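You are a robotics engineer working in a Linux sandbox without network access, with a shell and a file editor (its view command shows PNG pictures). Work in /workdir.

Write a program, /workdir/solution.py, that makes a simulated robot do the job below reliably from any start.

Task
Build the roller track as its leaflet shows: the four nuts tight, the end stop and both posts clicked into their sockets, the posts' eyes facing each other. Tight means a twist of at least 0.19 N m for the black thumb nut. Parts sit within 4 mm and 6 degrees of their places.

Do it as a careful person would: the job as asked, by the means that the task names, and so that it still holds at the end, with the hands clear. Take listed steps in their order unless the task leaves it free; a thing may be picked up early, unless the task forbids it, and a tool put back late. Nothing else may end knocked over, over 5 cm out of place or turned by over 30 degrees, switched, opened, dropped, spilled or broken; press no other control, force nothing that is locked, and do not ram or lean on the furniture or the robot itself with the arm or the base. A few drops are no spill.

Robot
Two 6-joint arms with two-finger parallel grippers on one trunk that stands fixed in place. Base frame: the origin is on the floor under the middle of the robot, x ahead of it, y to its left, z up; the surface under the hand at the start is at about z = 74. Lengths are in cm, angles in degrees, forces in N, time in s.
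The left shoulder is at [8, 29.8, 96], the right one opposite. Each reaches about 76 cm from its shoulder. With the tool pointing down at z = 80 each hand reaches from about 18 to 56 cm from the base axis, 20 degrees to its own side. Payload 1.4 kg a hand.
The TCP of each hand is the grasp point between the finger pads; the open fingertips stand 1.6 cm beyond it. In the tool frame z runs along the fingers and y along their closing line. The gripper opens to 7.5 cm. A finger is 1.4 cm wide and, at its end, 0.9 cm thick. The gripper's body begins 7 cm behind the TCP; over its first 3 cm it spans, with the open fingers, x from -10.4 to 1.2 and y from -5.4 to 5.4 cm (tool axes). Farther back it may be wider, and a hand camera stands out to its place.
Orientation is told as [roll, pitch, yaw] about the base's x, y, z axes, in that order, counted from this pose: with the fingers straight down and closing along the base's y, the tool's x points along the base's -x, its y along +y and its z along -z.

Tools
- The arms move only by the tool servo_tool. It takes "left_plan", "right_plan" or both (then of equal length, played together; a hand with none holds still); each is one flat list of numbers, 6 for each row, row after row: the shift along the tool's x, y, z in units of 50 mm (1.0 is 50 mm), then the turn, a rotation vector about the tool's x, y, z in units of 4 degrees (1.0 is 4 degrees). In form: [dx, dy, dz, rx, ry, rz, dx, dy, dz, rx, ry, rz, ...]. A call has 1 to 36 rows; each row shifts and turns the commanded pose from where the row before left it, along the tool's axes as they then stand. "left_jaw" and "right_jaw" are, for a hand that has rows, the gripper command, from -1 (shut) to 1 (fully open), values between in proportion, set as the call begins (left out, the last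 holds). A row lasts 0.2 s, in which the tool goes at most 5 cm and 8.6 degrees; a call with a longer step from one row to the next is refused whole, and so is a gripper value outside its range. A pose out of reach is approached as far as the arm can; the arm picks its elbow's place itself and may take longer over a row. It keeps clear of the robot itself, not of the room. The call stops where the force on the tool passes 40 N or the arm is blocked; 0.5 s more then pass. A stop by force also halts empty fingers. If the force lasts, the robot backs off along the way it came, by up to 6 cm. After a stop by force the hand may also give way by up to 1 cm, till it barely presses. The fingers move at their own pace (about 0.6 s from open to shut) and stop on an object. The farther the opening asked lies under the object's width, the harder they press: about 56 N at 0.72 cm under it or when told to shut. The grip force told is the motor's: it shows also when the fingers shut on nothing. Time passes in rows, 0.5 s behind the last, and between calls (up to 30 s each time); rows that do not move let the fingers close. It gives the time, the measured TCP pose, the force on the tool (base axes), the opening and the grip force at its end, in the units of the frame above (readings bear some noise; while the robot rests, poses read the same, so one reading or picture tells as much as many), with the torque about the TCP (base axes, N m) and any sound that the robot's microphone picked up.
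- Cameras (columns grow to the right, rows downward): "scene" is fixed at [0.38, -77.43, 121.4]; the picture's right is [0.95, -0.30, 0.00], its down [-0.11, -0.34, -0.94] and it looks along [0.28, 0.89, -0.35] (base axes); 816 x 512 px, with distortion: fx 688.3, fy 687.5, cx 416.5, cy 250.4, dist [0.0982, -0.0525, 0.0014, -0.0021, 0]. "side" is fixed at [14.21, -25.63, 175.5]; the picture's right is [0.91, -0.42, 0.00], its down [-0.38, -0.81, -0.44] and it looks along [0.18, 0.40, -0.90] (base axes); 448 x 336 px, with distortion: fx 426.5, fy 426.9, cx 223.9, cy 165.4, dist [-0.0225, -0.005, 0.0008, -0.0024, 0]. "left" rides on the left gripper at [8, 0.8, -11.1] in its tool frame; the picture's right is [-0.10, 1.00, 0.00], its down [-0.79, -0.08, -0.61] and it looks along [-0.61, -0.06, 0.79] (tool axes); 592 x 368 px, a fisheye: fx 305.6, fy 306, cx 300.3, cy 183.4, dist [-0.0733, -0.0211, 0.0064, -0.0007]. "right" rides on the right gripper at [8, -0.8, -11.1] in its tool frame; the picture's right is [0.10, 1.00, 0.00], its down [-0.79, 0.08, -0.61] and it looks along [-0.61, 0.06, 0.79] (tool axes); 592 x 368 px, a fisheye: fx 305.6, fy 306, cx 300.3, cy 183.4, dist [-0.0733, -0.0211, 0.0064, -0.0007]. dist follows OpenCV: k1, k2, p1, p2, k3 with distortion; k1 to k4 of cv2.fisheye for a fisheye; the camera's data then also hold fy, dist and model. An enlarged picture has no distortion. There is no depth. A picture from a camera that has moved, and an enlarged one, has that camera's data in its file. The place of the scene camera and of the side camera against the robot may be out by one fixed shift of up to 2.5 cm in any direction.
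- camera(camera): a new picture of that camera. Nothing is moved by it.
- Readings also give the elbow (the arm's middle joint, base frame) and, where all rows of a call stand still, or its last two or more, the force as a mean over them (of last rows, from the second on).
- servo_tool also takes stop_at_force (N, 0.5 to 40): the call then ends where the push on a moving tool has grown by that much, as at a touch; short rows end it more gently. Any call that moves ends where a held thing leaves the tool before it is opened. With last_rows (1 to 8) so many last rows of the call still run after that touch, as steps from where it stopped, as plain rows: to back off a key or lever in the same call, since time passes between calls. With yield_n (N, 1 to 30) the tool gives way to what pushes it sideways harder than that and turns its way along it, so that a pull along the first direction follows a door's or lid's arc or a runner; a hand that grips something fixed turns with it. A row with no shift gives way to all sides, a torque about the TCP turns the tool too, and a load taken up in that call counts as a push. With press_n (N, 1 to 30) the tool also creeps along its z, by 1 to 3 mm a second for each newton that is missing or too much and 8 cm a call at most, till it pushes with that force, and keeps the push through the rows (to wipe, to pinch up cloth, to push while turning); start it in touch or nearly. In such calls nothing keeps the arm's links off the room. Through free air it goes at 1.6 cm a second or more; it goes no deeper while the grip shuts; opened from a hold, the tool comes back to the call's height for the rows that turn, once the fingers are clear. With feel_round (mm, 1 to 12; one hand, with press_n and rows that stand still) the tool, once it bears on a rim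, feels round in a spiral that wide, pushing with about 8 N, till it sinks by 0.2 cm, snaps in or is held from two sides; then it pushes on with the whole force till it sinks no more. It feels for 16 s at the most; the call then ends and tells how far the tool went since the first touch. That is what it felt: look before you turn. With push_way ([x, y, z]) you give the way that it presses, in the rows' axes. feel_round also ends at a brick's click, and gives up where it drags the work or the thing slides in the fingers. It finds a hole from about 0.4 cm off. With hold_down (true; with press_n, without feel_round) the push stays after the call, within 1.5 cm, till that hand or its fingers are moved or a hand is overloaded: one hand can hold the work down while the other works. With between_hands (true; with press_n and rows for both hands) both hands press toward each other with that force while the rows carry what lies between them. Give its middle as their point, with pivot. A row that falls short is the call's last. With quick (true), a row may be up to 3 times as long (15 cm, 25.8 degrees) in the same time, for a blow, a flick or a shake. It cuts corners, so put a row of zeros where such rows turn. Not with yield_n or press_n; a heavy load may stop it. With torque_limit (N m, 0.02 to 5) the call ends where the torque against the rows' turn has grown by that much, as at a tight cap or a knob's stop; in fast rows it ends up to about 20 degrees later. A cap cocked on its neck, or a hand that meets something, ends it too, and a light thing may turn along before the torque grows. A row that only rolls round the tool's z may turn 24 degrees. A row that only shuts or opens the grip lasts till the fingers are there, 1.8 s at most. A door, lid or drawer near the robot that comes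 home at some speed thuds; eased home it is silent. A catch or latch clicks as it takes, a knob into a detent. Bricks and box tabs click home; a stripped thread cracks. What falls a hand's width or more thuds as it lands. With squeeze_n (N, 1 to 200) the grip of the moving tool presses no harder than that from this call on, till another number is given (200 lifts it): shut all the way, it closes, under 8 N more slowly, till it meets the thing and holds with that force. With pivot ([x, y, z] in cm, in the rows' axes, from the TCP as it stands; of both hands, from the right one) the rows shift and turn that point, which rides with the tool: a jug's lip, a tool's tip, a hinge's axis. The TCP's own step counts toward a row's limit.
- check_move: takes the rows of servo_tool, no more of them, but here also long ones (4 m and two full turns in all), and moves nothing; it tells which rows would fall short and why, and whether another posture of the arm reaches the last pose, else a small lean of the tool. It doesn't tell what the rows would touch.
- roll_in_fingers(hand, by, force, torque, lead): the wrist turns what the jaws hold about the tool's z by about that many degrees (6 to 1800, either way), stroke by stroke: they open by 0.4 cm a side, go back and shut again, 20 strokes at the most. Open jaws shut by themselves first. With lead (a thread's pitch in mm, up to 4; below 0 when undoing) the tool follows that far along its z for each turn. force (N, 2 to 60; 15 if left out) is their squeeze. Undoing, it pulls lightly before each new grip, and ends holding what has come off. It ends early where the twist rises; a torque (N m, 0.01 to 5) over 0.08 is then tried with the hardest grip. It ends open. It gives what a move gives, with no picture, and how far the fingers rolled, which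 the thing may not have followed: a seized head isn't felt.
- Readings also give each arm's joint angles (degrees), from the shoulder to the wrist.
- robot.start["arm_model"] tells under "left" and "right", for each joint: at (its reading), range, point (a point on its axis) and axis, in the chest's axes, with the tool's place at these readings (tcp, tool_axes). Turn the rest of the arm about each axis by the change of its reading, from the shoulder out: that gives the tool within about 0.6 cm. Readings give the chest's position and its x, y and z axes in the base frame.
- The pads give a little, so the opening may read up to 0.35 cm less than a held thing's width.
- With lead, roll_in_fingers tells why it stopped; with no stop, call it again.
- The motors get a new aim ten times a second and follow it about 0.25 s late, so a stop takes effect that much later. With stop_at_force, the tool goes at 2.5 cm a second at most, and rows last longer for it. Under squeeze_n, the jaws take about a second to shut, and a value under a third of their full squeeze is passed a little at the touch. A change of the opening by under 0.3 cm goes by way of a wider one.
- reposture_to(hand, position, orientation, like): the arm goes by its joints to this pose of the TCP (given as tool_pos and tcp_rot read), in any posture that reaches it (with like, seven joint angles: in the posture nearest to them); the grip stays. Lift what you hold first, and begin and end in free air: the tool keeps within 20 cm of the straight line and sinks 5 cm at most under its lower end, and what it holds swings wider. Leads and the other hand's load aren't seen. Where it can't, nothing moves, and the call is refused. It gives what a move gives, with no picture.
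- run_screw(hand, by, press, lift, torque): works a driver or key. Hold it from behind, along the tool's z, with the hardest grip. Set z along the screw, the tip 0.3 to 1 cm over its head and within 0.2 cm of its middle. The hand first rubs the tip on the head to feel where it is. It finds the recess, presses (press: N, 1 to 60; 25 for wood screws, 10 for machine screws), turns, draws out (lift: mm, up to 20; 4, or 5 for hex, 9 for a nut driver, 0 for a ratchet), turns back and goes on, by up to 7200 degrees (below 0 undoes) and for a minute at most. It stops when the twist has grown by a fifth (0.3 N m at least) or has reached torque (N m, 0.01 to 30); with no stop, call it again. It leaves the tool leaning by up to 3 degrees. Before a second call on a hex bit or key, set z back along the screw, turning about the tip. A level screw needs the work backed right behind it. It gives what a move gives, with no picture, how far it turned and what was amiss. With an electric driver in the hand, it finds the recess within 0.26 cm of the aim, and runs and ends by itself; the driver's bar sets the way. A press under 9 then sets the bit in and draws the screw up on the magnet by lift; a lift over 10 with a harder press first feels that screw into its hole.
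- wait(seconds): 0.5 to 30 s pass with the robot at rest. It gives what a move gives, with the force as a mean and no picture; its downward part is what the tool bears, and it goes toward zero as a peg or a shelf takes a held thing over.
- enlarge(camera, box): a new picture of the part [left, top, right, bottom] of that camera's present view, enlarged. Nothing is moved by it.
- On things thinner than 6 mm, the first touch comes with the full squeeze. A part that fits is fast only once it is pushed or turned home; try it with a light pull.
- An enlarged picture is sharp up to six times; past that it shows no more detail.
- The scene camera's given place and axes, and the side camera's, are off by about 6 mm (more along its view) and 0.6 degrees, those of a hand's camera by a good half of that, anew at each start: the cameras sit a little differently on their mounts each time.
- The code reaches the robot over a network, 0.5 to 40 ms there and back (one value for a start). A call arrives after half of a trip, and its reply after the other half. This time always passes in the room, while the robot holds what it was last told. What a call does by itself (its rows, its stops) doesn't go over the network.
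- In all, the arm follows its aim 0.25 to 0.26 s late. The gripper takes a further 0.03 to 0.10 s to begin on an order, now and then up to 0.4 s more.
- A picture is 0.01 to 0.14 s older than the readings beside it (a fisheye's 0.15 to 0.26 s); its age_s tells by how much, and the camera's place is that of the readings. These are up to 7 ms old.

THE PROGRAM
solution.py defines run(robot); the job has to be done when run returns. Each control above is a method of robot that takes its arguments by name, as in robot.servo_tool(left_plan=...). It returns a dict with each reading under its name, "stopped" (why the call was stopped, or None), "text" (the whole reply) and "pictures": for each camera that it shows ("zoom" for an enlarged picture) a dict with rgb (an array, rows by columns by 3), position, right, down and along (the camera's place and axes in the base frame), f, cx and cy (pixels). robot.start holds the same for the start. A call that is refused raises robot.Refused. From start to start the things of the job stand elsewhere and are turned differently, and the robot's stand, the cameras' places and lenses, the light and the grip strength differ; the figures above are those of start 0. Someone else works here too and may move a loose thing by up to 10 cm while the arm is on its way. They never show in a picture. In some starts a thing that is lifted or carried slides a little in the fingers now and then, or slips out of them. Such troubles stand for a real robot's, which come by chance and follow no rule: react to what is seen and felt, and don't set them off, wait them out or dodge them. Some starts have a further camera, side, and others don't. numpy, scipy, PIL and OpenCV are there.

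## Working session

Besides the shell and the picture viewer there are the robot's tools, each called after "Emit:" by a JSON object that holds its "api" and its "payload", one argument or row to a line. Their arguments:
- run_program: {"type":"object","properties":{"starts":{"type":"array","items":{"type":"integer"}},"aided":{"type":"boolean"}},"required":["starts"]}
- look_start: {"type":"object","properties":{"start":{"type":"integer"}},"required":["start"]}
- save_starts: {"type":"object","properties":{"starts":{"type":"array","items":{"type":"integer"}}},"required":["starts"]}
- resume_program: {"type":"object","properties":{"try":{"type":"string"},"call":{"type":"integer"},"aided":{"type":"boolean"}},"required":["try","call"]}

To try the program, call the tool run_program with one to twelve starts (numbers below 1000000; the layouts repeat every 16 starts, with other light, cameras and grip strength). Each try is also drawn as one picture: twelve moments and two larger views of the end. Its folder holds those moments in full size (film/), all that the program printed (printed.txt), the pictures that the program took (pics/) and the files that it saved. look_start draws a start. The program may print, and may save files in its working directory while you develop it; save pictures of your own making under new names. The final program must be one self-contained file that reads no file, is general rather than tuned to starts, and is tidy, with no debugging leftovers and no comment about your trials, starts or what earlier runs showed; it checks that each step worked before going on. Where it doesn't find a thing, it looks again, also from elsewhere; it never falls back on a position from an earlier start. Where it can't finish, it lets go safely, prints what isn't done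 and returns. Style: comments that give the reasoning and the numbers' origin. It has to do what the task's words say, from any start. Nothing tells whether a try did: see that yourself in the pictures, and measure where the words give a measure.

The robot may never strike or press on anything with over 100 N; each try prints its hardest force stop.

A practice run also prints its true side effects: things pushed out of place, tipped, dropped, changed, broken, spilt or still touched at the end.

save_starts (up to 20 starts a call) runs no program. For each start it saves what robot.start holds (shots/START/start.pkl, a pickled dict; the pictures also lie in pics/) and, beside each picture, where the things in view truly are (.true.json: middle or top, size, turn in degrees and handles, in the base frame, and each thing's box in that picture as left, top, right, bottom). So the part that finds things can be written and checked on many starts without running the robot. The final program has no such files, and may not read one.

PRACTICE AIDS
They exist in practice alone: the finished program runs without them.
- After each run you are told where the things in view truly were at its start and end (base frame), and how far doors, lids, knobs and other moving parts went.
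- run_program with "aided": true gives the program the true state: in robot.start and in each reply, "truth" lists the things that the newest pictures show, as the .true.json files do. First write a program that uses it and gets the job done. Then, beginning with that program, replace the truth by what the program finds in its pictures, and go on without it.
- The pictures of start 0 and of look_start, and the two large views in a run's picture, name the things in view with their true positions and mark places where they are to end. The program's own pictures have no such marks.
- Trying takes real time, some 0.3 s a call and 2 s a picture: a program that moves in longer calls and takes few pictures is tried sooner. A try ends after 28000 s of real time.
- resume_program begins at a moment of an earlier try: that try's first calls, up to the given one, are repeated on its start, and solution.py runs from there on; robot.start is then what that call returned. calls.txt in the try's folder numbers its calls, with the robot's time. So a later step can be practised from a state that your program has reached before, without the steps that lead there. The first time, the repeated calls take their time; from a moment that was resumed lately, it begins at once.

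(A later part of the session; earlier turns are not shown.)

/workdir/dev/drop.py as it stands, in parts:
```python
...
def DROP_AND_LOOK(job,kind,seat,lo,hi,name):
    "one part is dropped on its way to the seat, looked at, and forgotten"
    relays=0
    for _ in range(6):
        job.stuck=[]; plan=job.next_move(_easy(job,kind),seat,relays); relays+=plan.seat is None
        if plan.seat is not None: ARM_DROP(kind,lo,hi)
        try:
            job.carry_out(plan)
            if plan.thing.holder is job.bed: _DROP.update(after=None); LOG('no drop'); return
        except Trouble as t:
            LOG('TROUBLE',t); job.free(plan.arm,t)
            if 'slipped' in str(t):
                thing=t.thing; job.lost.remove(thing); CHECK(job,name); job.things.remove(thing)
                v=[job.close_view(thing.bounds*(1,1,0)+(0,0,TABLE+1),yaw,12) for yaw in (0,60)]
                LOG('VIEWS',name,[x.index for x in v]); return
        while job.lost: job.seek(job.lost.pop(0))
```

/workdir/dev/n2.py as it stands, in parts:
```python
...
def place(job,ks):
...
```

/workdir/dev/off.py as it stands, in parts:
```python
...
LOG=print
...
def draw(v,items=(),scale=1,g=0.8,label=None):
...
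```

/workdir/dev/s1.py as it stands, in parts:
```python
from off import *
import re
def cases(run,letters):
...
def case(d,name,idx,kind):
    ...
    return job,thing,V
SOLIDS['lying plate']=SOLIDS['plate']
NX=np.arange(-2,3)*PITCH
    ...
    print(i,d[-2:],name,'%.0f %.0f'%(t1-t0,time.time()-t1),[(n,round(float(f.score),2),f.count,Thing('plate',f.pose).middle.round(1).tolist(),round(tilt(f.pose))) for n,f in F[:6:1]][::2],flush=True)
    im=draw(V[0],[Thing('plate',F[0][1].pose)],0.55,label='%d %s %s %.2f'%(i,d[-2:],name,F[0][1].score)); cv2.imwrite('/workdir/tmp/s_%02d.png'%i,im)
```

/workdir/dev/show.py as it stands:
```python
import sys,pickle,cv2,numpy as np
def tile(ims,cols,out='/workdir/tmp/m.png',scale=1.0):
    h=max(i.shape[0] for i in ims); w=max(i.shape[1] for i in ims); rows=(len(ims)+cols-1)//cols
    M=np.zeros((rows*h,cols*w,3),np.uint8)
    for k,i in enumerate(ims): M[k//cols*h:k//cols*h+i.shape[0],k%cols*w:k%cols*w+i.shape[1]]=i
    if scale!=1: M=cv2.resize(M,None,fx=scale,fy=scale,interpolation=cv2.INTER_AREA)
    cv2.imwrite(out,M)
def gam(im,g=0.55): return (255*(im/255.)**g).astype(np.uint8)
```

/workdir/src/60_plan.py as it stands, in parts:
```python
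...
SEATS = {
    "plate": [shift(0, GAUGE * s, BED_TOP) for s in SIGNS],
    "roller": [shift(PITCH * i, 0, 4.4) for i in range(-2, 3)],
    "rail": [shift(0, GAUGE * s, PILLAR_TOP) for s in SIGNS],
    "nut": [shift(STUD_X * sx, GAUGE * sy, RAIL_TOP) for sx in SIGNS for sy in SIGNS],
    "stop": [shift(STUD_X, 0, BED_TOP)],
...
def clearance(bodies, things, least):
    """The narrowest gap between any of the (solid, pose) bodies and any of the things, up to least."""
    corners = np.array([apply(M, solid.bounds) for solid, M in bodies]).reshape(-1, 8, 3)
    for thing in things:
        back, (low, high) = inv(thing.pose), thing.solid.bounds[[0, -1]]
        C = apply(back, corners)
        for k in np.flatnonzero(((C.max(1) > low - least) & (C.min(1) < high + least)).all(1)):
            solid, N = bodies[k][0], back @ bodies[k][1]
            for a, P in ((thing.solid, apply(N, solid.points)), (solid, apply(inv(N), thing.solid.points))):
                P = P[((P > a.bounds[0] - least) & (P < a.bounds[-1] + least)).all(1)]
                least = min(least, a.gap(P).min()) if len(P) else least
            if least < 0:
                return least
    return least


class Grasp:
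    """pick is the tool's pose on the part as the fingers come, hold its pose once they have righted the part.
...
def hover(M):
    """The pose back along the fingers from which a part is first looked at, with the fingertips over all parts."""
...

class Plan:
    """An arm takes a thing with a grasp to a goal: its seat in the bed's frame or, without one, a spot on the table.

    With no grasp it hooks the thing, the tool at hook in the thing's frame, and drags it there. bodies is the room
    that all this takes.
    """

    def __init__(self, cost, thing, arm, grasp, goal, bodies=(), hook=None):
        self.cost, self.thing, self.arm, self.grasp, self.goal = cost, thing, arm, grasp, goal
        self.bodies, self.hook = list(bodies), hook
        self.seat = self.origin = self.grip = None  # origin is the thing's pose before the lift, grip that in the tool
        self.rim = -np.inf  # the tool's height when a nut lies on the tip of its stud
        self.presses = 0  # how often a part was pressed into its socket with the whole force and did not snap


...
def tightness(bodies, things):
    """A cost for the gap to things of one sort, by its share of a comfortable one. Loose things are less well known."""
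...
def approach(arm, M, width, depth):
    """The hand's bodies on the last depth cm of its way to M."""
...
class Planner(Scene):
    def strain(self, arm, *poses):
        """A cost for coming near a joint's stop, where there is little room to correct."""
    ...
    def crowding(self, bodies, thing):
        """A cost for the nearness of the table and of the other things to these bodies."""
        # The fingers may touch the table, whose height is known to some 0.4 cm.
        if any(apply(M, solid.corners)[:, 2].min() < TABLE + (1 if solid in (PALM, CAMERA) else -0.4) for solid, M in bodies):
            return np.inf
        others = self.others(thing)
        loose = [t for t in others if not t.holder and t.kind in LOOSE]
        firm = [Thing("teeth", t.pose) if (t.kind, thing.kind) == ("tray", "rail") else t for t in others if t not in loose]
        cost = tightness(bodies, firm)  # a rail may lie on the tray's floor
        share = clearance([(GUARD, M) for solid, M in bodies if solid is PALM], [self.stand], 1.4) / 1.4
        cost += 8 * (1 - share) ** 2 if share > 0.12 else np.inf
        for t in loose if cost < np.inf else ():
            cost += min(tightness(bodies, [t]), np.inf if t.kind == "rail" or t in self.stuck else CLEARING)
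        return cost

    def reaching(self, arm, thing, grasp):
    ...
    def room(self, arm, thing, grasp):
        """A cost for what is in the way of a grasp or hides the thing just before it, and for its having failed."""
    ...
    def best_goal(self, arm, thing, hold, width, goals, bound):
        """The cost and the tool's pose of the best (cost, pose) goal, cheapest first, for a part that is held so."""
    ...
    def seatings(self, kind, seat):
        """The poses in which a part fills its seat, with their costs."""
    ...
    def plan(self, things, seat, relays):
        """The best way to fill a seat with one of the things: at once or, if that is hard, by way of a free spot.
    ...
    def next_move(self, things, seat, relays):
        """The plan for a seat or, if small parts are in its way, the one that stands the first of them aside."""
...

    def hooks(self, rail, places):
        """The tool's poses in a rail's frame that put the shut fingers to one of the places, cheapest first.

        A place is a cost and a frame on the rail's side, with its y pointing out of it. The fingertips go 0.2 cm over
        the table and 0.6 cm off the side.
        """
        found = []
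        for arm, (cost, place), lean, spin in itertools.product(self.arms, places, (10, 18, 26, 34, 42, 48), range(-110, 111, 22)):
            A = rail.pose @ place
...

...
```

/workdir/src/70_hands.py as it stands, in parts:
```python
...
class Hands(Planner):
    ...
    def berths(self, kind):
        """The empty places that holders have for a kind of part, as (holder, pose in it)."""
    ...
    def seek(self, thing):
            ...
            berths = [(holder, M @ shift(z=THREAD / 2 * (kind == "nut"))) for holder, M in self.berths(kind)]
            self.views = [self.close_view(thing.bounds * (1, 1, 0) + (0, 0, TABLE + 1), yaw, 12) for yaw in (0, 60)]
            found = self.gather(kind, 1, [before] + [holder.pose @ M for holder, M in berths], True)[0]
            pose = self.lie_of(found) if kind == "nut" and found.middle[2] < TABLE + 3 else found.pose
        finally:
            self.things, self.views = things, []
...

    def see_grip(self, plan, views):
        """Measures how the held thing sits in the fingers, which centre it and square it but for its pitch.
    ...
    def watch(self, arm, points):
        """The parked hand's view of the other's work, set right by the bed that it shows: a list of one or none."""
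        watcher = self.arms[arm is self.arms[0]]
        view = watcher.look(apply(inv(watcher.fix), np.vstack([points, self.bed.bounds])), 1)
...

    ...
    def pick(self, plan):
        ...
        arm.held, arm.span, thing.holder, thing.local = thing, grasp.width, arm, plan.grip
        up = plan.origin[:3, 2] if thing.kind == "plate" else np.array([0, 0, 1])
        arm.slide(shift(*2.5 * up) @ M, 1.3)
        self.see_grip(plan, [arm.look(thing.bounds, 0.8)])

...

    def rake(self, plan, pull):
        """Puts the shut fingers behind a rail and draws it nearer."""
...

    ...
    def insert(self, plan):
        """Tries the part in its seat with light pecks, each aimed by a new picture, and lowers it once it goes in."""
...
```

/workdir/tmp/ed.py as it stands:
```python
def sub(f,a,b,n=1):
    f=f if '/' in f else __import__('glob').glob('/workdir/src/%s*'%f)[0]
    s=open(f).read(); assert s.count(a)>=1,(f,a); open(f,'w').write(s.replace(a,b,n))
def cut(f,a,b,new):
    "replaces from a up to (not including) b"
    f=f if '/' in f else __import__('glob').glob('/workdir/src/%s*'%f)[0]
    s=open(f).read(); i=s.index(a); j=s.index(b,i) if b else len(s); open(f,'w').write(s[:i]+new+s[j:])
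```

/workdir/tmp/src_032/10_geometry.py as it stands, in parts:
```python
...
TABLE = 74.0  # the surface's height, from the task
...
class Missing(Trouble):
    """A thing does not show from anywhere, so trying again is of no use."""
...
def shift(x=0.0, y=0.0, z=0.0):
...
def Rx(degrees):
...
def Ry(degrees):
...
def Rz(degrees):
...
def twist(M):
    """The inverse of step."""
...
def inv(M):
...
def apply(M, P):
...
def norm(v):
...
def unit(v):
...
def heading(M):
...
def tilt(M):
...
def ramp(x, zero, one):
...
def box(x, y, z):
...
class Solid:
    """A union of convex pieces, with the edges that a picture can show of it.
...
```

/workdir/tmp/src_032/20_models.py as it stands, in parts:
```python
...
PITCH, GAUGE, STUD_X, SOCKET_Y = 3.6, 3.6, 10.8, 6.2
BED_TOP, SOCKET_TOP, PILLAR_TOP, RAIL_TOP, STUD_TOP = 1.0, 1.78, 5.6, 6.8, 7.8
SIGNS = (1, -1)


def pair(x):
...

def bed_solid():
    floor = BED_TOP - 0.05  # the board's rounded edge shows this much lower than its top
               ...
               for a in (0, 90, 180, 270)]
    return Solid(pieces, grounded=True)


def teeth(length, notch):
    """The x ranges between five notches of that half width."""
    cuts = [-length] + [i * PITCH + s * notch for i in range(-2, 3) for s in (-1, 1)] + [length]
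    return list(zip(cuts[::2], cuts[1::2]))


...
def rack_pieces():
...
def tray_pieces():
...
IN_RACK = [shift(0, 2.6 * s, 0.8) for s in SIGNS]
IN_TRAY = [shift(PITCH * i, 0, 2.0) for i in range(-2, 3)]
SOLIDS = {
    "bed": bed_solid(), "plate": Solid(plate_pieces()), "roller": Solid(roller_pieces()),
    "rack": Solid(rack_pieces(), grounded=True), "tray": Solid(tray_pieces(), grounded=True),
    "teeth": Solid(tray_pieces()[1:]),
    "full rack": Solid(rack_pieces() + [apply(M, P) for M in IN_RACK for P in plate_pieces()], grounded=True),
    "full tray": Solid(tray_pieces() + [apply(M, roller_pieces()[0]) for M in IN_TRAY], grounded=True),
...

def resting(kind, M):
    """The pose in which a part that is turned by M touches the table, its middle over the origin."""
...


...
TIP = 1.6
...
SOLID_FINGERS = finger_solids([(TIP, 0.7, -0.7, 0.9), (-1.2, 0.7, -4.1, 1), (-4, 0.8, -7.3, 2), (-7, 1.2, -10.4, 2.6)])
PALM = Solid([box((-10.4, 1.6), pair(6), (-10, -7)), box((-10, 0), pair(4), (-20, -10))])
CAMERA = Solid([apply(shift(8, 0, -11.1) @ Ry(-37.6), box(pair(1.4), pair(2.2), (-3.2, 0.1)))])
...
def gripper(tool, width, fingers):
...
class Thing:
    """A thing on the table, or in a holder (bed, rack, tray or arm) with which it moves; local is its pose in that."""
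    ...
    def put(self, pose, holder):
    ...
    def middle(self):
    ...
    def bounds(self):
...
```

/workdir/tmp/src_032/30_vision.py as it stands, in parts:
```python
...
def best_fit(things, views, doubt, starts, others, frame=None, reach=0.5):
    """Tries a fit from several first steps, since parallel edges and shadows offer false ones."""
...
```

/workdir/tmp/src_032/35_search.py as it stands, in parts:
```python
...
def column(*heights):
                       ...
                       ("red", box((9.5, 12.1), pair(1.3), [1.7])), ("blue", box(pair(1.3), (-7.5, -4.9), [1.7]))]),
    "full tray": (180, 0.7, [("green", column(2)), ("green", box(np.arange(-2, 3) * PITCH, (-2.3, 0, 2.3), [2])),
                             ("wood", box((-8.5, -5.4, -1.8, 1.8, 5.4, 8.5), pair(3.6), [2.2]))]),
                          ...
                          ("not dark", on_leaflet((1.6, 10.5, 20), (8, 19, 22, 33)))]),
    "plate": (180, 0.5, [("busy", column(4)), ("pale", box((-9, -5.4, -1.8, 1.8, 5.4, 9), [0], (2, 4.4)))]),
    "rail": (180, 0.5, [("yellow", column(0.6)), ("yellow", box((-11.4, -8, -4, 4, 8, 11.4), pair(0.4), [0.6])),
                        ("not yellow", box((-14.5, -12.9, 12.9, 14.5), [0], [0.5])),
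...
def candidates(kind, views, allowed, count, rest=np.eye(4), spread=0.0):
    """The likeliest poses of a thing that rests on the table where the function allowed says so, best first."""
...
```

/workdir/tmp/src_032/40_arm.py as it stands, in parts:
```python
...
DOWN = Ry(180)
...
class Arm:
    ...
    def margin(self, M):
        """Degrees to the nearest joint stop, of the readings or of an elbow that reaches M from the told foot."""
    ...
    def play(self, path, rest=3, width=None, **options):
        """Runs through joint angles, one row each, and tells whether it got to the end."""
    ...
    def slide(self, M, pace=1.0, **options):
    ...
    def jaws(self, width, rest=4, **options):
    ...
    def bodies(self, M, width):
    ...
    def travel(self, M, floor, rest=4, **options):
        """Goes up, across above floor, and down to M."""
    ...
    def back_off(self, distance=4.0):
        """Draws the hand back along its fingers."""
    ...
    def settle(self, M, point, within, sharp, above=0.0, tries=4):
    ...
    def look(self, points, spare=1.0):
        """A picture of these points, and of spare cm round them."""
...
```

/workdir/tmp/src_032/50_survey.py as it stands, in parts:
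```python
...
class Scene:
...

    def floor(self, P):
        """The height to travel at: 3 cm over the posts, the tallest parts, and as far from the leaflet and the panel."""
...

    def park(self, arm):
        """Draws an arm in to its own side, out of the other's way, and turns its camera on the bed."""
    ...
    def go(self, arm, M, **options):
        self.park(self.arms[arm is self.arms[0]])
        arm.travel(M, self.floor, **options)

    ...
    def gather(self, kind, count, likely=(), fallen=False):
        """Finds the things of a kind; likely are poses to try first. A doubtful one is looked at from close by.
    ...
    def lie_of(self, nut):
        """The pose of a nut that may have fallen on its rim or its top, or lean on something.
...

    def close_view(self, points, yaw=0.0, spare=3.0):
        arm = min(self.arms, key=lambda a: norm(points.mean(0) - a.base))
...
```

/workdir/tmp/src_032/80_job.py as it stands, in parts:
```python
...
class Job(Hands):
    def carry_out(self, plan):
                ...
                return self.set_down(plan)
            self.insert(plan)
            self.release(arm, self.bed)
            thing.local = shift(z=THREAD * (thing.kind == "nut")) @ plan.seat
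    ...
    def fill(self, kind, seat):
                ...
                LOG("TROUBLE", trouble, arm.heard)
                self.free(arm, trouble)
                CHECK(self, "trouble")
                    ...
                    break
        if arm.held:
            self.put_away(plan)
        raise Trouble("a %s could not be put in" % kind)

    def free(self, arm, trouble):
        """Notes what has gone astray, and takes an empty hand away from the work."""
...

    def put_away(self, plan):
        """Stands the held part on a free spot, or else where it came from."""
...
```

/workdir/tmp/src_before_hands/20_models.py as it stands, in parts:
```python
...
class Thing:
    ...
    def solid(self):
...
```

```bash
cd /workdir; cat > tmp/e2.py <<'EOF'
from ed import *
# ---- search
sub('20','''def resting(kind, M):''','''SOLIDS["lying plate"] = SOLIDS["plate"]
BARE = {"bed": Solid(bed_pieces()[1:]), "rack": Solid(rack_pieces()[1:]), "tray": Solid(tray_pieces()[1:])}  # without floors


def resting(kind, M):''')
sub('20','''}


SOLIDS["lying plate"]''','''}
SOLIDS["lying plate"]''')
sub('20','''    "teeth": Solid(tray_pieces()[1:]),
''','')
sub('20','def bed_solid():','def bed_pieces():')
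sub('20','    return Solid(pieces, grounded=True)\n','    return pieces\n')
sub('20','"bed": bed_solid(),','"bed": Solid(bed_pieces(), grounded=True),')
sub('20','''IN_TRAY = [shift(PITCH * i, 0, 2.0) for i in range(-2, 3)]''','''IN_TRAY = [shift(x, 0, 2.0) for x in NOTCHES]''')
sub('20','''SIGNS = (1, -1)
''','''NOTCHES = PITCH * np.arange(-2, 3)
SIGNS = (1, -1)
''')
sub('20','[i * PITCH + s * notch for i in range(-2, 3) for s in (-1, 1)]','[x + s * notch for x in NOTCHES for s in (-1, 1)]')
sub('60','[shift(PITCH * i, 0, 4.4) for i in range(-2, 3)]','[shift(x, 0, 4.4) for x in NOTCHES]')
sub('35','box(np.arange(-2, 3) * PITCH, (-2.3, 0, 2.3), [2])','box(NOTCHES, (-2.3, 0, 2.3), [2])')
cut('35','    "plate": (180','    "rail": (180','''    "plate": (180, 0.5, [("busy", column(4.2)), ("busy", box(NOTCHES, [0], [4.2])),
                         ("pale", box((-9, -5.4, -1.8, 1.8, 5.4, 9), [0], (2, 4.4)))]),
    "lying plate": (360, 0.5, [("busy", column(3.6)), ("busy", box(NOTCHES, [0], [3.6])), ("busy", box(pair(9.9), [0], (1, 3.5))),
                               ("pale", box((-9, -5.4, -1.8, 1.8, 5.4, 9), [0], (1, 3.8))), ("not busy", box(NOTCHES, [0], [1.6]))]),
''')
sub('50','''    def close_view(self''','''    def lie_of_plate(self, place, likely):
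        """The pose of a plate that fell near a place. It may stand, lie or lean on anything, so its fits are left free."""
        def worth(fit):  # a chance fit has 0.3 of its outline on edges, a true one over 0.6 of some 500 points
            P = apply(fit.pose, SOLIDS["plate"].points)
            sunk = np.any([t.solid.gap(apply(inv(t.pose), P)) < 0.3 - 0.7 * (t.kind != "plate") for t in self.things], 0)
            return fit.count * (fit.score - 0.3) * ramp(np.mean(sunk | (P[:, 2] < TABLE - 0.5)), 0.4, 0.1)

        def fit_at(M, leans):
            plate = Thing("plate", M)
            return best_fit([plate], self.views[-2:], (1.5, 1.5, 1.5, 20, 8, 8), [(0, 0, 0, *lean, 0) for lean in leans],
                            self.things, shift(*plate.middle) @ Rz(heading(M)), 1)

        for x, y in ((0, 0), (10, 0), (-8, 0), (0, 12), (0, -12)):
            if x or y:
                self.views += [self.close_view(np.array([place + (x, y, 0)]), yaw, 14) for yaw in (-30, 30)]
            guesses = likely + [M for lift in (0, 1.5, 3, 4.5) for kind, rest in (("plate", np.eye(4)), ("lying plate", Rx(90) @ shift(0, 0.3, -3.6)))
                                for M in candidates(kind, self.views[-2:], lambda P: norm((P - place - (x, y, 0))[:, :2]) < 14,
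                                                    3, shift(z=lift) @ rest, 0.15)]
            fits = sorted((fit_at(M, [(0, 0)]) for M in guesses), key=worth)[-3:]
            best = max(fits + [fit_at(fit.pose, [(0, 0), (0, 10), (0, -10), (20, 0), (-20, 0)]) for fit in fits], key=worth)
            LOG("plate", worth(best), best.score, best.count, [round(worth(f)) for f in fits], Thing("plate", best.pose).middle, tilt(best.pose))
            if worth(best) > 90:
                return best.pose
        raise Missing("not found: plate")

    def close_view(self''')
sub('70','''            self.views = [self.close_view(thing.bounds * (1, 1, 0) + (0, 0, TABLE + 1), yaw, 12) for yaw in (0, 60)]
            found = self.gather(kind, 1, [before] + [holder.pose @ M for holder, M in berths], True)[0]
            pose = self.lie_of(found) if kind == "nut" and found.middle[2] < TABLE + 3 else found.pose
''','''            below, likely = thing.bounds * (1, 1, 0) + (0, 0, TABLE + 1), [before] + [holder.pose @ M for holder, M in berths]
            self.views = [self.close_view(below, yaw, 12) for yaw in (0, 60)]
            if kind == "plate":
                pose = self.lie_of_plate(below.mean(0), likely)
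            else:
                found = self.gather(kind, 1, likely, True)[0]
                pose = self.lie_of(found) if kind == "nut" and found.middle[2] < TABLE + 3 else found.pose
''')
# ---- planning
sub('60','''class Plan:
''','''class Crosswise:
    """A grasp on the two long edges of a plate that lies with its y up (side 1) or down, the camera toward its -x.

    Both fingertips end at least beyond cm past the plate's underside.
    """
    swivel = 0

    def __init__(self, side, offset, pitch, roll, beyond):
        dips = np.abs(np.sin(np.radians([pitch, roll]))) @ (-0.5, 2.3)
        self.pick = self.hold = (shift(offset, 0, 2.3) @ Rx(roll - 90 * side) @ shift(z=-0.3 - beyond - dips)
                                 @ Ry(pitch) @ shift(z=TIP) @ DOWN)
        self.width, self.opening, self.roll, self.lie = 4.6, 5.9, roll, 90 * side
        self.cost = 3 + (roll / 10) ** 2 + abs(pitch) / 30 + abs(offset) / 5 - 2 * beyond


BY_END = shift(-9, 0, 1.6) @ Ry(90)  # the tool's pose on a plate that it holds by 2.5 cm of its end


def meeting(arm, lie):
    """The pose of a plate, turned by lie about its length, where both hands reach it with 13 degrees to all joints' stops."""
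    side = np.sign(arm.base[1])
    return shift(37, 5 * side, 94) @ Rz(50 * side) @ Ry(26) @ Rx(lie - 15 * side) @ shift(z=-2.3)


class Plan:
''')
sub('60','''        self.rim = -np.inf''','''        self.upright = None  # the grasp with which a plate goes on after it has been turned upright
        self.rim = -np.inf''')
sub('60','''        firm = [Thing("teeth", t.pose) if (t.kind, thing.kind) == ("tray", "rail") else t for t in others if t not in loose]
        cost = tightness(bodies, firm)  # a rail may lie on the tray's floor
''','''        # So may they the floor that a fallen part lies on; and a rail may be laid on the tray's floor.
        perched = not thing.holder and thing.bounds[:, 2].min() > TABLE + 0.4 and lowest > TABLE + 0.4
        cost = tightness(bodies, [Thing(t.kind, t.pose, solid=BARE[t.kind])
                                  if perched and t.kind in BARE or (t.kind, thing.kind) == ("tray", "rail") else t
                                  for t in others if t not in loose])
''')
sub('60','''        if any(apply(M, solid.corners)[:, 2].min() < TABLE + (1 if solid in (PALM, CAMERA) else -0.4) for solid, M in bodies):
            return np.inf
''','''        lowest = min(apply(M, solid.corners)[:, 2].min() - 1.4 * (solid in (PALM, CAMERA)) for solid, M in bodies)
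        if lowest < TABLE - 0.4:
            return np.inf
''')
sub('60','''        for thing in things:
            if not best or best.cost > 2:
''','''            if kind == "plate" and not thing.holder:  # a fallen one goes first, as it may lie in the other's way
                best, things = self.turning_up(thing, seat) if tilt(thing.pose) > 25 else None, [thing]
        for thing in things:
            if not best or best.cost > 2:
''')
sub('60','''    def hooks(self, rail, places):''','''    def passing(self, arm, hold, lie):
        """A cost for an arm's coming to hold a plate at the meeting while the other hand has it by the end."""
        M = meeting(arm, lie)
        helper = [Thing("body", N, solid=solid) for solid, N in self.other(arm).bodies(M @ BY_END, 5)]
        gap = clearance(approach(arm, M @ hold, 6, 5), helper, 4)
        return self.strain(arm, M @ hold, M @ hold @ shift(z=-6)) + (4 - gap if gap > 2 else np.inf)

    def turning_up(self, plate, seat):
        """The cheapest plan for a lying plate, or None: a hand takes it crosswise, and the other turns it upright for it."""
        best, bound, lying, goals = None, 30, plate.pose, self.seatings("plate", seat)
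        for arm in self.arms:
            holds = [Grasp("plate", 0, offset, pitch, 0, 0, True) for offset in (0, 1.8) for pitch in (0, -6, -12, -18, -26, 12)]
            rest, M, upright = min(((grasp.cost + cost + self.passing(arm, grasp.hold, 0), M, grasp) for grasp in holds
                                    for cost, M in [self.best_goal(arm, plate, grasp.hold, grasp.width, goals, 25)]), key=first)
            for pose, way in itertools.product((lying, lying @ Rz(180)), itertools.product(
                    (1.8, -1.8, 5.4, -5.4), (0, -12, 12, -24, 24, -36), (0, -10, 10, -20, 20), (0.5, 0.1))):
                plate.local, grasp = pose, Crosswise(np.sign(pose[2, 1]), *way)
                cost = rest + grasp.cost + self.strain(arm, pose @ grasp.pick, hover(pose @ grasp.pick))
                if cost < bound and (pose @ grasp.pick)[2, 2] < -0.5:
                    cost += self.room(arm, plate, grasp)
                    cost += self.passing(arm, grasp.hold, grasp.lie) if cost < bound else 0
                    if cost < bound:
                        best, bound = Plan(cost, plate, arm, grasp, M @ inv(upright.hold), self.reaching(arm, plate, grasp)), cost - 0.2
                        best.upright, best.origin = upright, pose
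        plate.local = best.origin if best else lying
        return best

    def hooks(self, rail, places):''')
sub('50','''    def floor(self, P):''','''    def other(self, arm):
        return self.arms[arm is self.arms[0]]

    def floor(self, P):''')
sub('50','self.park(self.arms[arm is self.arms[0]])','self.park(self.other(arm))')
sub('70','watcher = self.arms[arm is self.arms[0]]','watcher = self.other(arm)')
# ---- doing
sub('70','''        up = plan.origin[:3, 2] if thing.kind == "plate" else np.array([0, 0, 1])
        arm.slide(shift(*2.5 * up) @ M, 1.3)
''','''        up = plan.origin[:3, 2] if thing.kind == "plate" and not plan.upright else np.array([0, 0, 1])
        lifted = shift(*2.5 * up) @ M
        arm.slide(lifted if arm.margin(lifted) > -6 else shift(*unit(arm.base - M[:3, 3])) @ lifted, 1.3)  # in reach
''')
sub('70','''    def rake(self, plan, pull):''','''    def take_over(self, arm, hold):
        """Takes a plate from the other hand. The arms disagree by millimetres and degrees, so it goes by its own picture."""
        giver = self.other(arm)
        plate = giver.held
        for _ in range(3):
            pose = plate.pose
            arm.slide(pose @ hold @ shift(z=-5.5), 2, width=4.5)
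            view = arm.look(plate.bounds, 2)
            view.beside = gripper(giver.pose, giver.width, SOLID_FINGERS) + [(CAMERA, giver.pose)]
            starts = [(0, y, 0, roll, 0, 0) for y in (0, -0.7, 0.7) for roll in (0, -8, 8)]
            fit = best_fit([plate], [view], (0.4, 0.6, 0.4, 4, 1.5, 1.5), starts, self.things, pose @ shift(z=2.3))
            LOG("take over", arm.side, fit.x, fit.score, fit.count)
            pose = fit.pose if fit.score > 0.5 else pose
            arm.slide(pose @ hold, 1.5)
            arm.settle(pose @ hold, (0, 0, 0), 0.2, 1.5, tries=2)
            arm.jaws(0, 5, squeeze_n=200)
            giver.play([])  # tells if the plate has left it meanwhile
            LOG("shut", arm.width, giver.width, twist(inv(pose @ hold) @ arm.pose), arm.force, giver.force)
            if abs(arm.width - 0.5) < 0.3:
                giver.held, arm.held, arm.span, plate.holder, plate.local = None, plate, 0.6, arm, inv(hold)
                giver.jaws(giver.span + 2.5)
                return giver.back_off(7)
            arm.jaws(4.5)
        raise Missing("one hand does not get the plate from the other")

    def turn_up(self, plan):
        """The other hand takes a plate that is held crosswise by its end, turns it notches up and hands it back."""
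        arm, helper, lying = plan.arm, self.other(plan.arm), meeting(plan.arm, plan.grasp.lie)
        self.go(arm, lying @ inv(plan.thing.local))
        helper.travel(lying @ BY_END @ shift(z=-9), self.floor, width=4.5)
        self.take_over(helper, BY_END)
        helper.slide(meeting(arm, 0) @ BY_END, 2.5)
        self.take_over(arm, plan.upright.hold)
        plan.grasp, plan.upright, plan.origin, plan.grip = plan.upright, None, None, plan.thing.local
        self.see_grip(plan, [arm.look(plan.thing.bounds, 0.8)])

    def rake(self, plan, pull):''')
sub('80','''            self.insert(plan)
''','''            if plan.upright:
                self.turn_up(plan)
            self.insert(plan)
''')
sub('80','self.free(arm, trouble)','self.free(trouble)')
cut('80','    def free(self','    def put_away','''    def free(self, trouble):
        """Notes what has gone astray, and takes an empty hand away from the work."""
        if isinstance(trouble, Astray) and trouble.thing not in self.lost:
            self.lost.append(trouble.thing)
        for arm in self.arms:
            if arm.held in self.lost:
                arm.held.put(arm.held.pose, None)
                arm.held = None
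            if not arm.held and arm.pose[2, 3] < TABLE + 12:
                arm.jaws(arm.width + 0.8)
                arm.back_off()

''')
sub('80','''        if arm.held:
            self.put_away(plan)
        raise''','''        if arm.held and plan.origin is not None:
            self.put_away(plan)
        raise''')
sub('/workdir/dev/drop.py','job.free(plan.arm,t)','job.free(t)')
sub('/workdir/dev/drop.py','''        while job.lost: job.seek''','''        if plan.arm.held: job.put_away(plan)
        while job.lost: job.seek''')
EOF
PYTHONPATH=tmp python3 tmp/e2.py; cd dev; cat > s3.py <<'EOF'
from off import *
import re
exec(open('s1.py').read().split("SOLIDS['lying")[0].split('import re')[1])
C=cases('033','p'); found={}
for i in map(int,sys.argv[1:]):
    d,name,idx=C[i]; job,thing,V=case(d,name,idx,'plate'); t0=time.time()
    def no(*a): raise Missing('x')
    job.close_view=no
    if name=='pb' and (d,'pa') in found: job.things.append(Thing('plate',found[d,'pa']))
    try: pose=job.lie_of_plate(thing.middle*(1,1,0)+(0,0,75),[h.pose@M for h,M in job.berths('plate')])
    except Missing: print(i,'missing'); continue
    found[d,name]=pose; thing.put(pose,None); job.things.append(thing); t1=time.time(); job.stuck=[]
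    pickle.dump(pose,open('/workdir/tmp/pp_%d.pkl'%i,'wb'))
    try:
        p=job.next_move([thing],SEATS['plate'][name=='pb'],0); o='%s %s %.1f %s lean %.0f hold %s roll %d'%(p.thing.kind,p.arm.side,p.cost,type(p.grasp).__name__,tilt(p.thing.pose@p.grasp.pick),p.grasp.hold[:3,3].round(1),p.grasp.roll)
    except Trouble as t: o=str(t)
    print(i,d[-2:],name,'%.0fs %.0fs'%(t1-t0,time.time()-t1),o,flush=True)
    im=draw(V[0],[thing],0.55,label='%d %s %s'%(i,d[-2:],name)); cv2.imwrite('/workdir/tmp/s_%02d.png'%i,im)
EOF
(python3 s3.py 0 1 2 3 4 5 6 7 10 > ../tmp/a.txt 2>&1 & python3 s3.py 8 9 11 12 13 14 15 16 > ../tmp/b.txt 2>&1; wait); cat ../tmp/a.txt ../tmp/b.txt; python3 -c "
from off import *
tile([cv2.imread(f) for f in sorted(glob.glob('/workdir/tmp/s_*.png'))],5)"
```

```text
plate 260.25099729342344 0.807311885562229 513 [238, 256, 257] [36.41 14.47 77.36] 0.1378415130239722
0 60 pa 25s 1s plate left 1.1 Grasp lean 0 hold [0.  0.  3.9] roll 0
plate 167.0445439535366 0.7502548354542765 371 [65, 98, 163] [27.05  8.25 77.04] 1.308473549062416
1 61 pb 35s 1s plate left 1.0 Grasp lean 1 hold [0.  0.  3.9] roll 0
plate 204.02897625655075 0.6269695132316518 624 [178, 179, 204] [46.43 23.15 76.95] 78.62123980314176
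2 62 pa 38s 1s plate left 2.4 Crosswise lean 11 hold [1.8 0.8 2.3] roll 0
plate 223.17155931453675 0.7325030219273968 516 [191, 194, 195] [40.49 24.11 78.85] 0.9817981432127066
3 62 pb 35s 1s plate left 1.4 Grasp lean 1 hold [-5.4  0.   3.9] roll 0
plate 186.57032207887215 0.5942749559603662 634 [79, 100, 155] [36.97 14.85 81.41] 45.349941773023716
4 63 pb 36s 1s plate left 7.4 Crosswise lean 25 hold [1.8 0.  2.3] roll -20
plate 193.41702227104574 0.6939246889430667 491 [100, 191, 192] [51.25 31.61 77.67] 2.5321438223153354
5 64 pa 35s 0s plate left 0.2 Grasp lean 3 hold [0.  0.  3.9] roll 0
plate 245.2348542668404 0.7734263595884949 518 [239, 240, 245] [45.38 31.93 78.18] 86.7856181919444
6 64 pb 33s 1s plate left 2.5 Crosswise lean 14 hold [-1.8  0.8  2.3] roll 0
plate 212.12330801774925 0.7151141057098811 511 [180, 210, 212] [40.49 29.56 77.4 ] 0.8084170503659032
7 65 pb 36s 1s plate left 1.0 Grasp lean 1 hold [0.  0.  3.9] roll 0
plate 217.2472592217506 0.6978887531533894 546 [175, 181, 209] [37.88 36.64 77.69] 2.5715595280381307
10 67 pb 30s 0s plate left 0.3 Grasp lean 3 hold [0.  0.  3.9] roll 0
plate 262.8921157279198 0.8036247427737927 522 [214, 260, 261] [37.72 31.98 77.5 ] 0.45371217114767365
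8 66 pa 28s 1s plate left 1.0 Grasp lean 0 hold [0.  0.  3.9] roll 0
plate 134.234764680673 0.5739484993483123 490 [103, 133, 134] [33.85 32.45 75.81] 86.4207718653283
9 66 pb 36s 5s the plate cannot be brought to its seat from where it seems to be
plate 159.25987892870955 0.6074515037233775 518 [147, 159, 159] [56.69 29.31 75.85] 50.39099146683692
11 68 pa 34s 3s the plate cannot be brought to its seat from where it seems to be
plate 222.36950121066297 0.7403356459617089 505 [178, 215, 222] [42.35 26.11 77.35] 13.547145494139382
12 68 pb 36s 0s plate left 0.7 Grasp lean 14 hold [0.  0.  3.9] roll 0
plate 163.17894042609637 0.6343830746436401 488 [161, 163, 163] [53.58 24.6  75.93] 80.94928826288724
13 69 pb 35s 1s plate left 3.9 Crosswise lean 16 hold [1.5 0.5 2.2] roll -10
plate 214.34787248447668 0.7236123962143808 506 [203, 208, 214] [28.98 18.18 77.31] 9.843903041898008
14 71 pb 36s 1s plate left 1.0 Grasp lean 10 hold [0.  0.  3.9] roll 0
plate 229.52828745574908 0.7219269989995387 544 [152, 224, 228] [42.49 25.94 77.18] 0.6674728625912267
15 72 pa 33s 0s plate left 0.4 Grasp lean 1 hold [0.  0.  3.9] roll 0
plate 170.30615795924834 0.6090855861329371 551 [168, 169, 170] [49.82 24.5  76.18] 89.11929228234042
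16 72 pb 33s 1s plate left 2.6 Crosswise lean 7 hold [-1.8  0.8  2.3] roll 0
```

View /workdir/tmp/m.png

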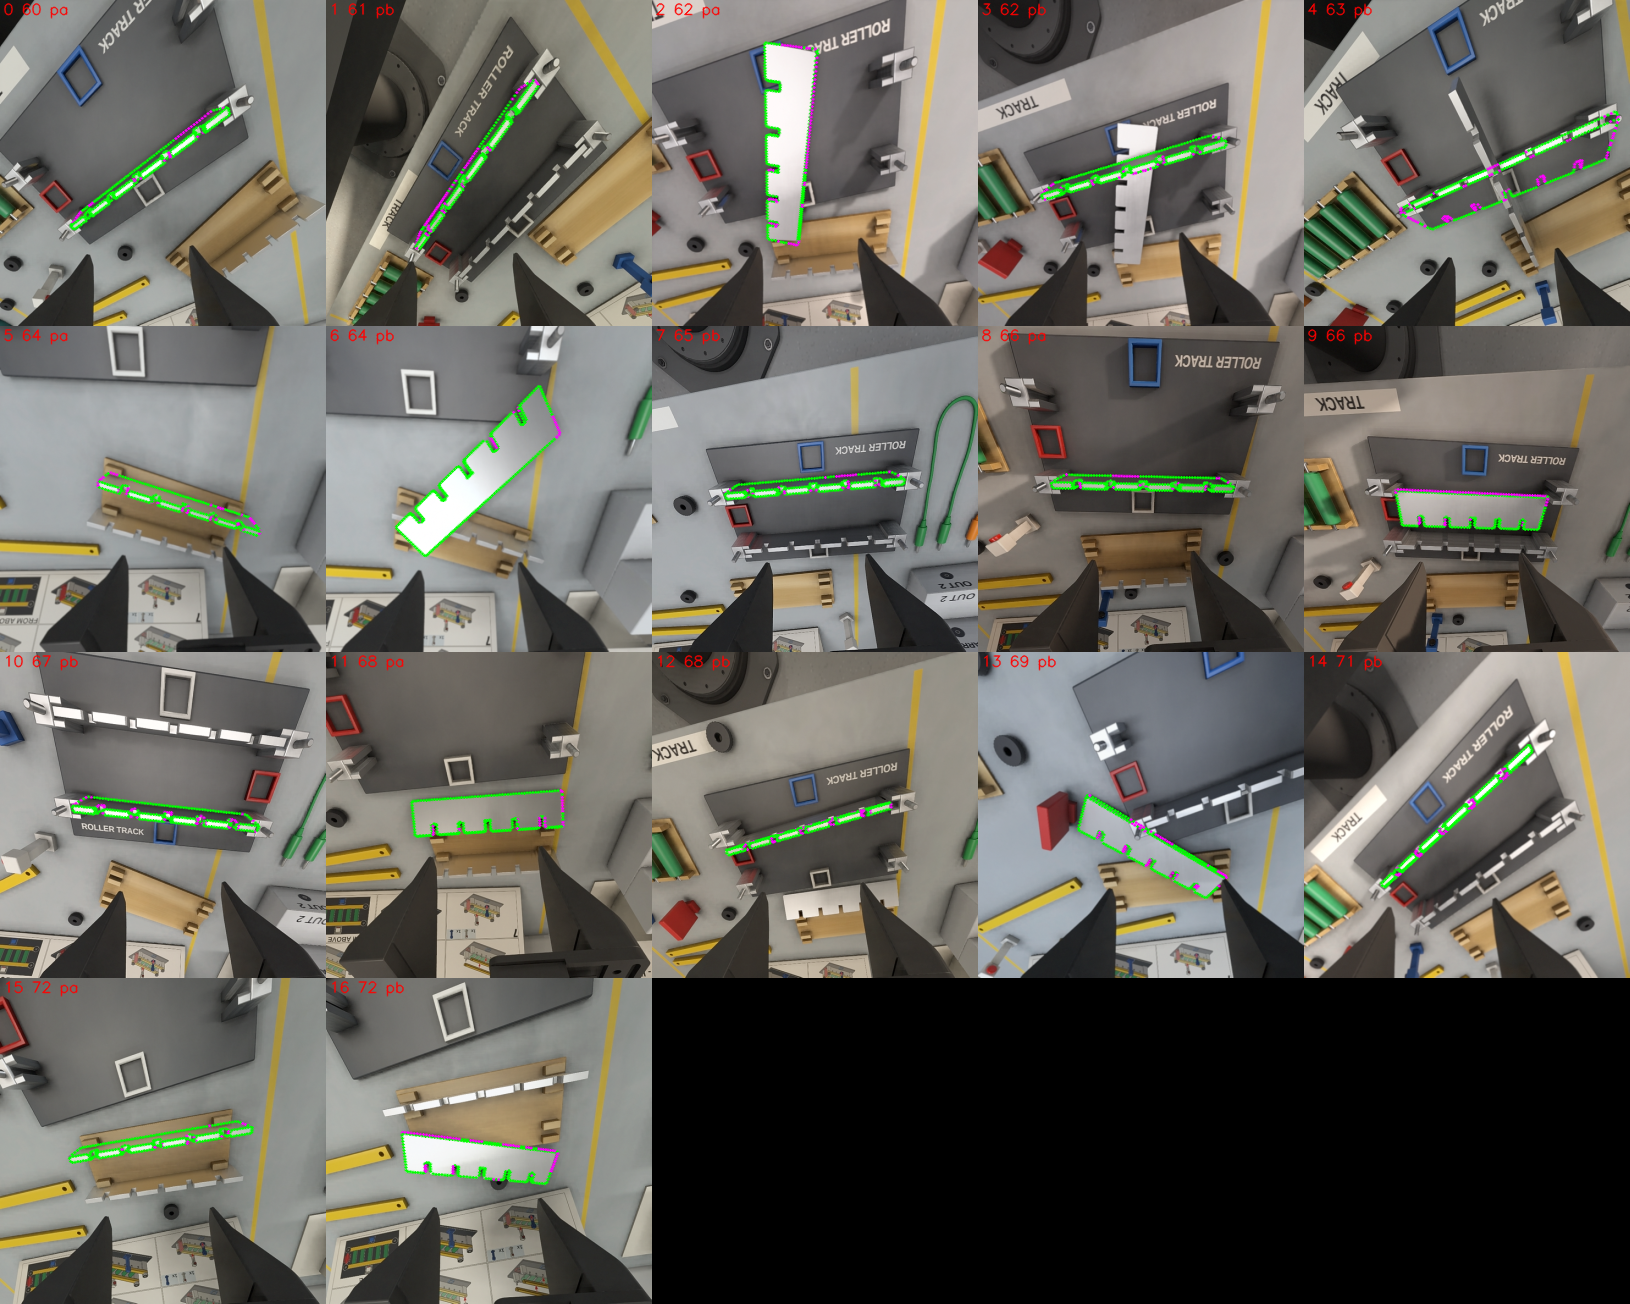

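```bash
cd /workdir; ls; ls src dev tmp | head -120; wc -l src/*; cat build.sh
```

```text
__pycache__
build.sh
dev
mont.py
pics
runs
shots
solution.py
src
start0
tmp
dev:
__pycache__
ba.py
base.py
ck.sh
d1.py
d10.py
d11.py
d12.py
d13.py
d14.py
d15.py
d16.py
d17.py
d18.py
d19.py
d2.py
d20.py
d21.py
d22.py
d23.py
d24.py
d25.py
d26.py
d27.py
d28.py
d29.py
d3.py
d30.py
d31.py
d32.py
d4.py
d5.py
d6.py
d7.py
d8.py
d9.py
drop.py
dv.py
e10.py
e11.py
e12.py
e13.py
e14.py
e15.py
e16.py
e17.py
e18.py
e19.py
e2.py
e20.py
e3.py
e4.py
e5.py
e6.py
e7.py
e8.py
e9.py
e_survey.py
ends.py
f1.py
f2.py
f3.py
g1.py
g2.py
g3.py
hooks.py
k1.py
k2.py
k3.py
kin0.py
lg.sh
models0.py
n1.py
n2.py
n3.py
n4.py
off.py
p1.py
p2.py
p3.py
pall.sh
plot.py
prof.py
prof2.py
q1.py
q2.py
q3.py
q4.py
q5.py
s1.py
s2.py
s3.py
show.py
t.py
t1.py
t2.py
t3.py
t4.py
t5.py
t6.py
top.py
tri.py
v.py
vis.py
w.py

src:
10_geometry.py
20_models.py
30_vision.py
35_search.py
40_arm.py
50_survey.py
60_plan.py
70_hands.py
80_job.py

tmp:
a.txt
   182 src/10_geometry.py
   152 src/20_models.py
   260 src/30_vision.py
   175 src/35_search.py
   267 src/40_arm.py
   300 src/50_survey.py
   500 src/60_plan.py
   410 src/70_hands.py
   119 src/80_job.py
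  2365 total
#!/bin/bash
# build.sh [extra dev file...] : development build; build.sh final : the tidy program
cd /workdir
if [ "$1" = final ]; then cat src/*.py > solution.py; else
 (echo "import os; os.environ['OMP_NUM_THREADS']=os.environ['OPENBLAS_NUM_THREADS']='1'"; cat src/*.py dev/hooks.py "$@") > solution.py; fi
python3 -m py_compile solution.py
```

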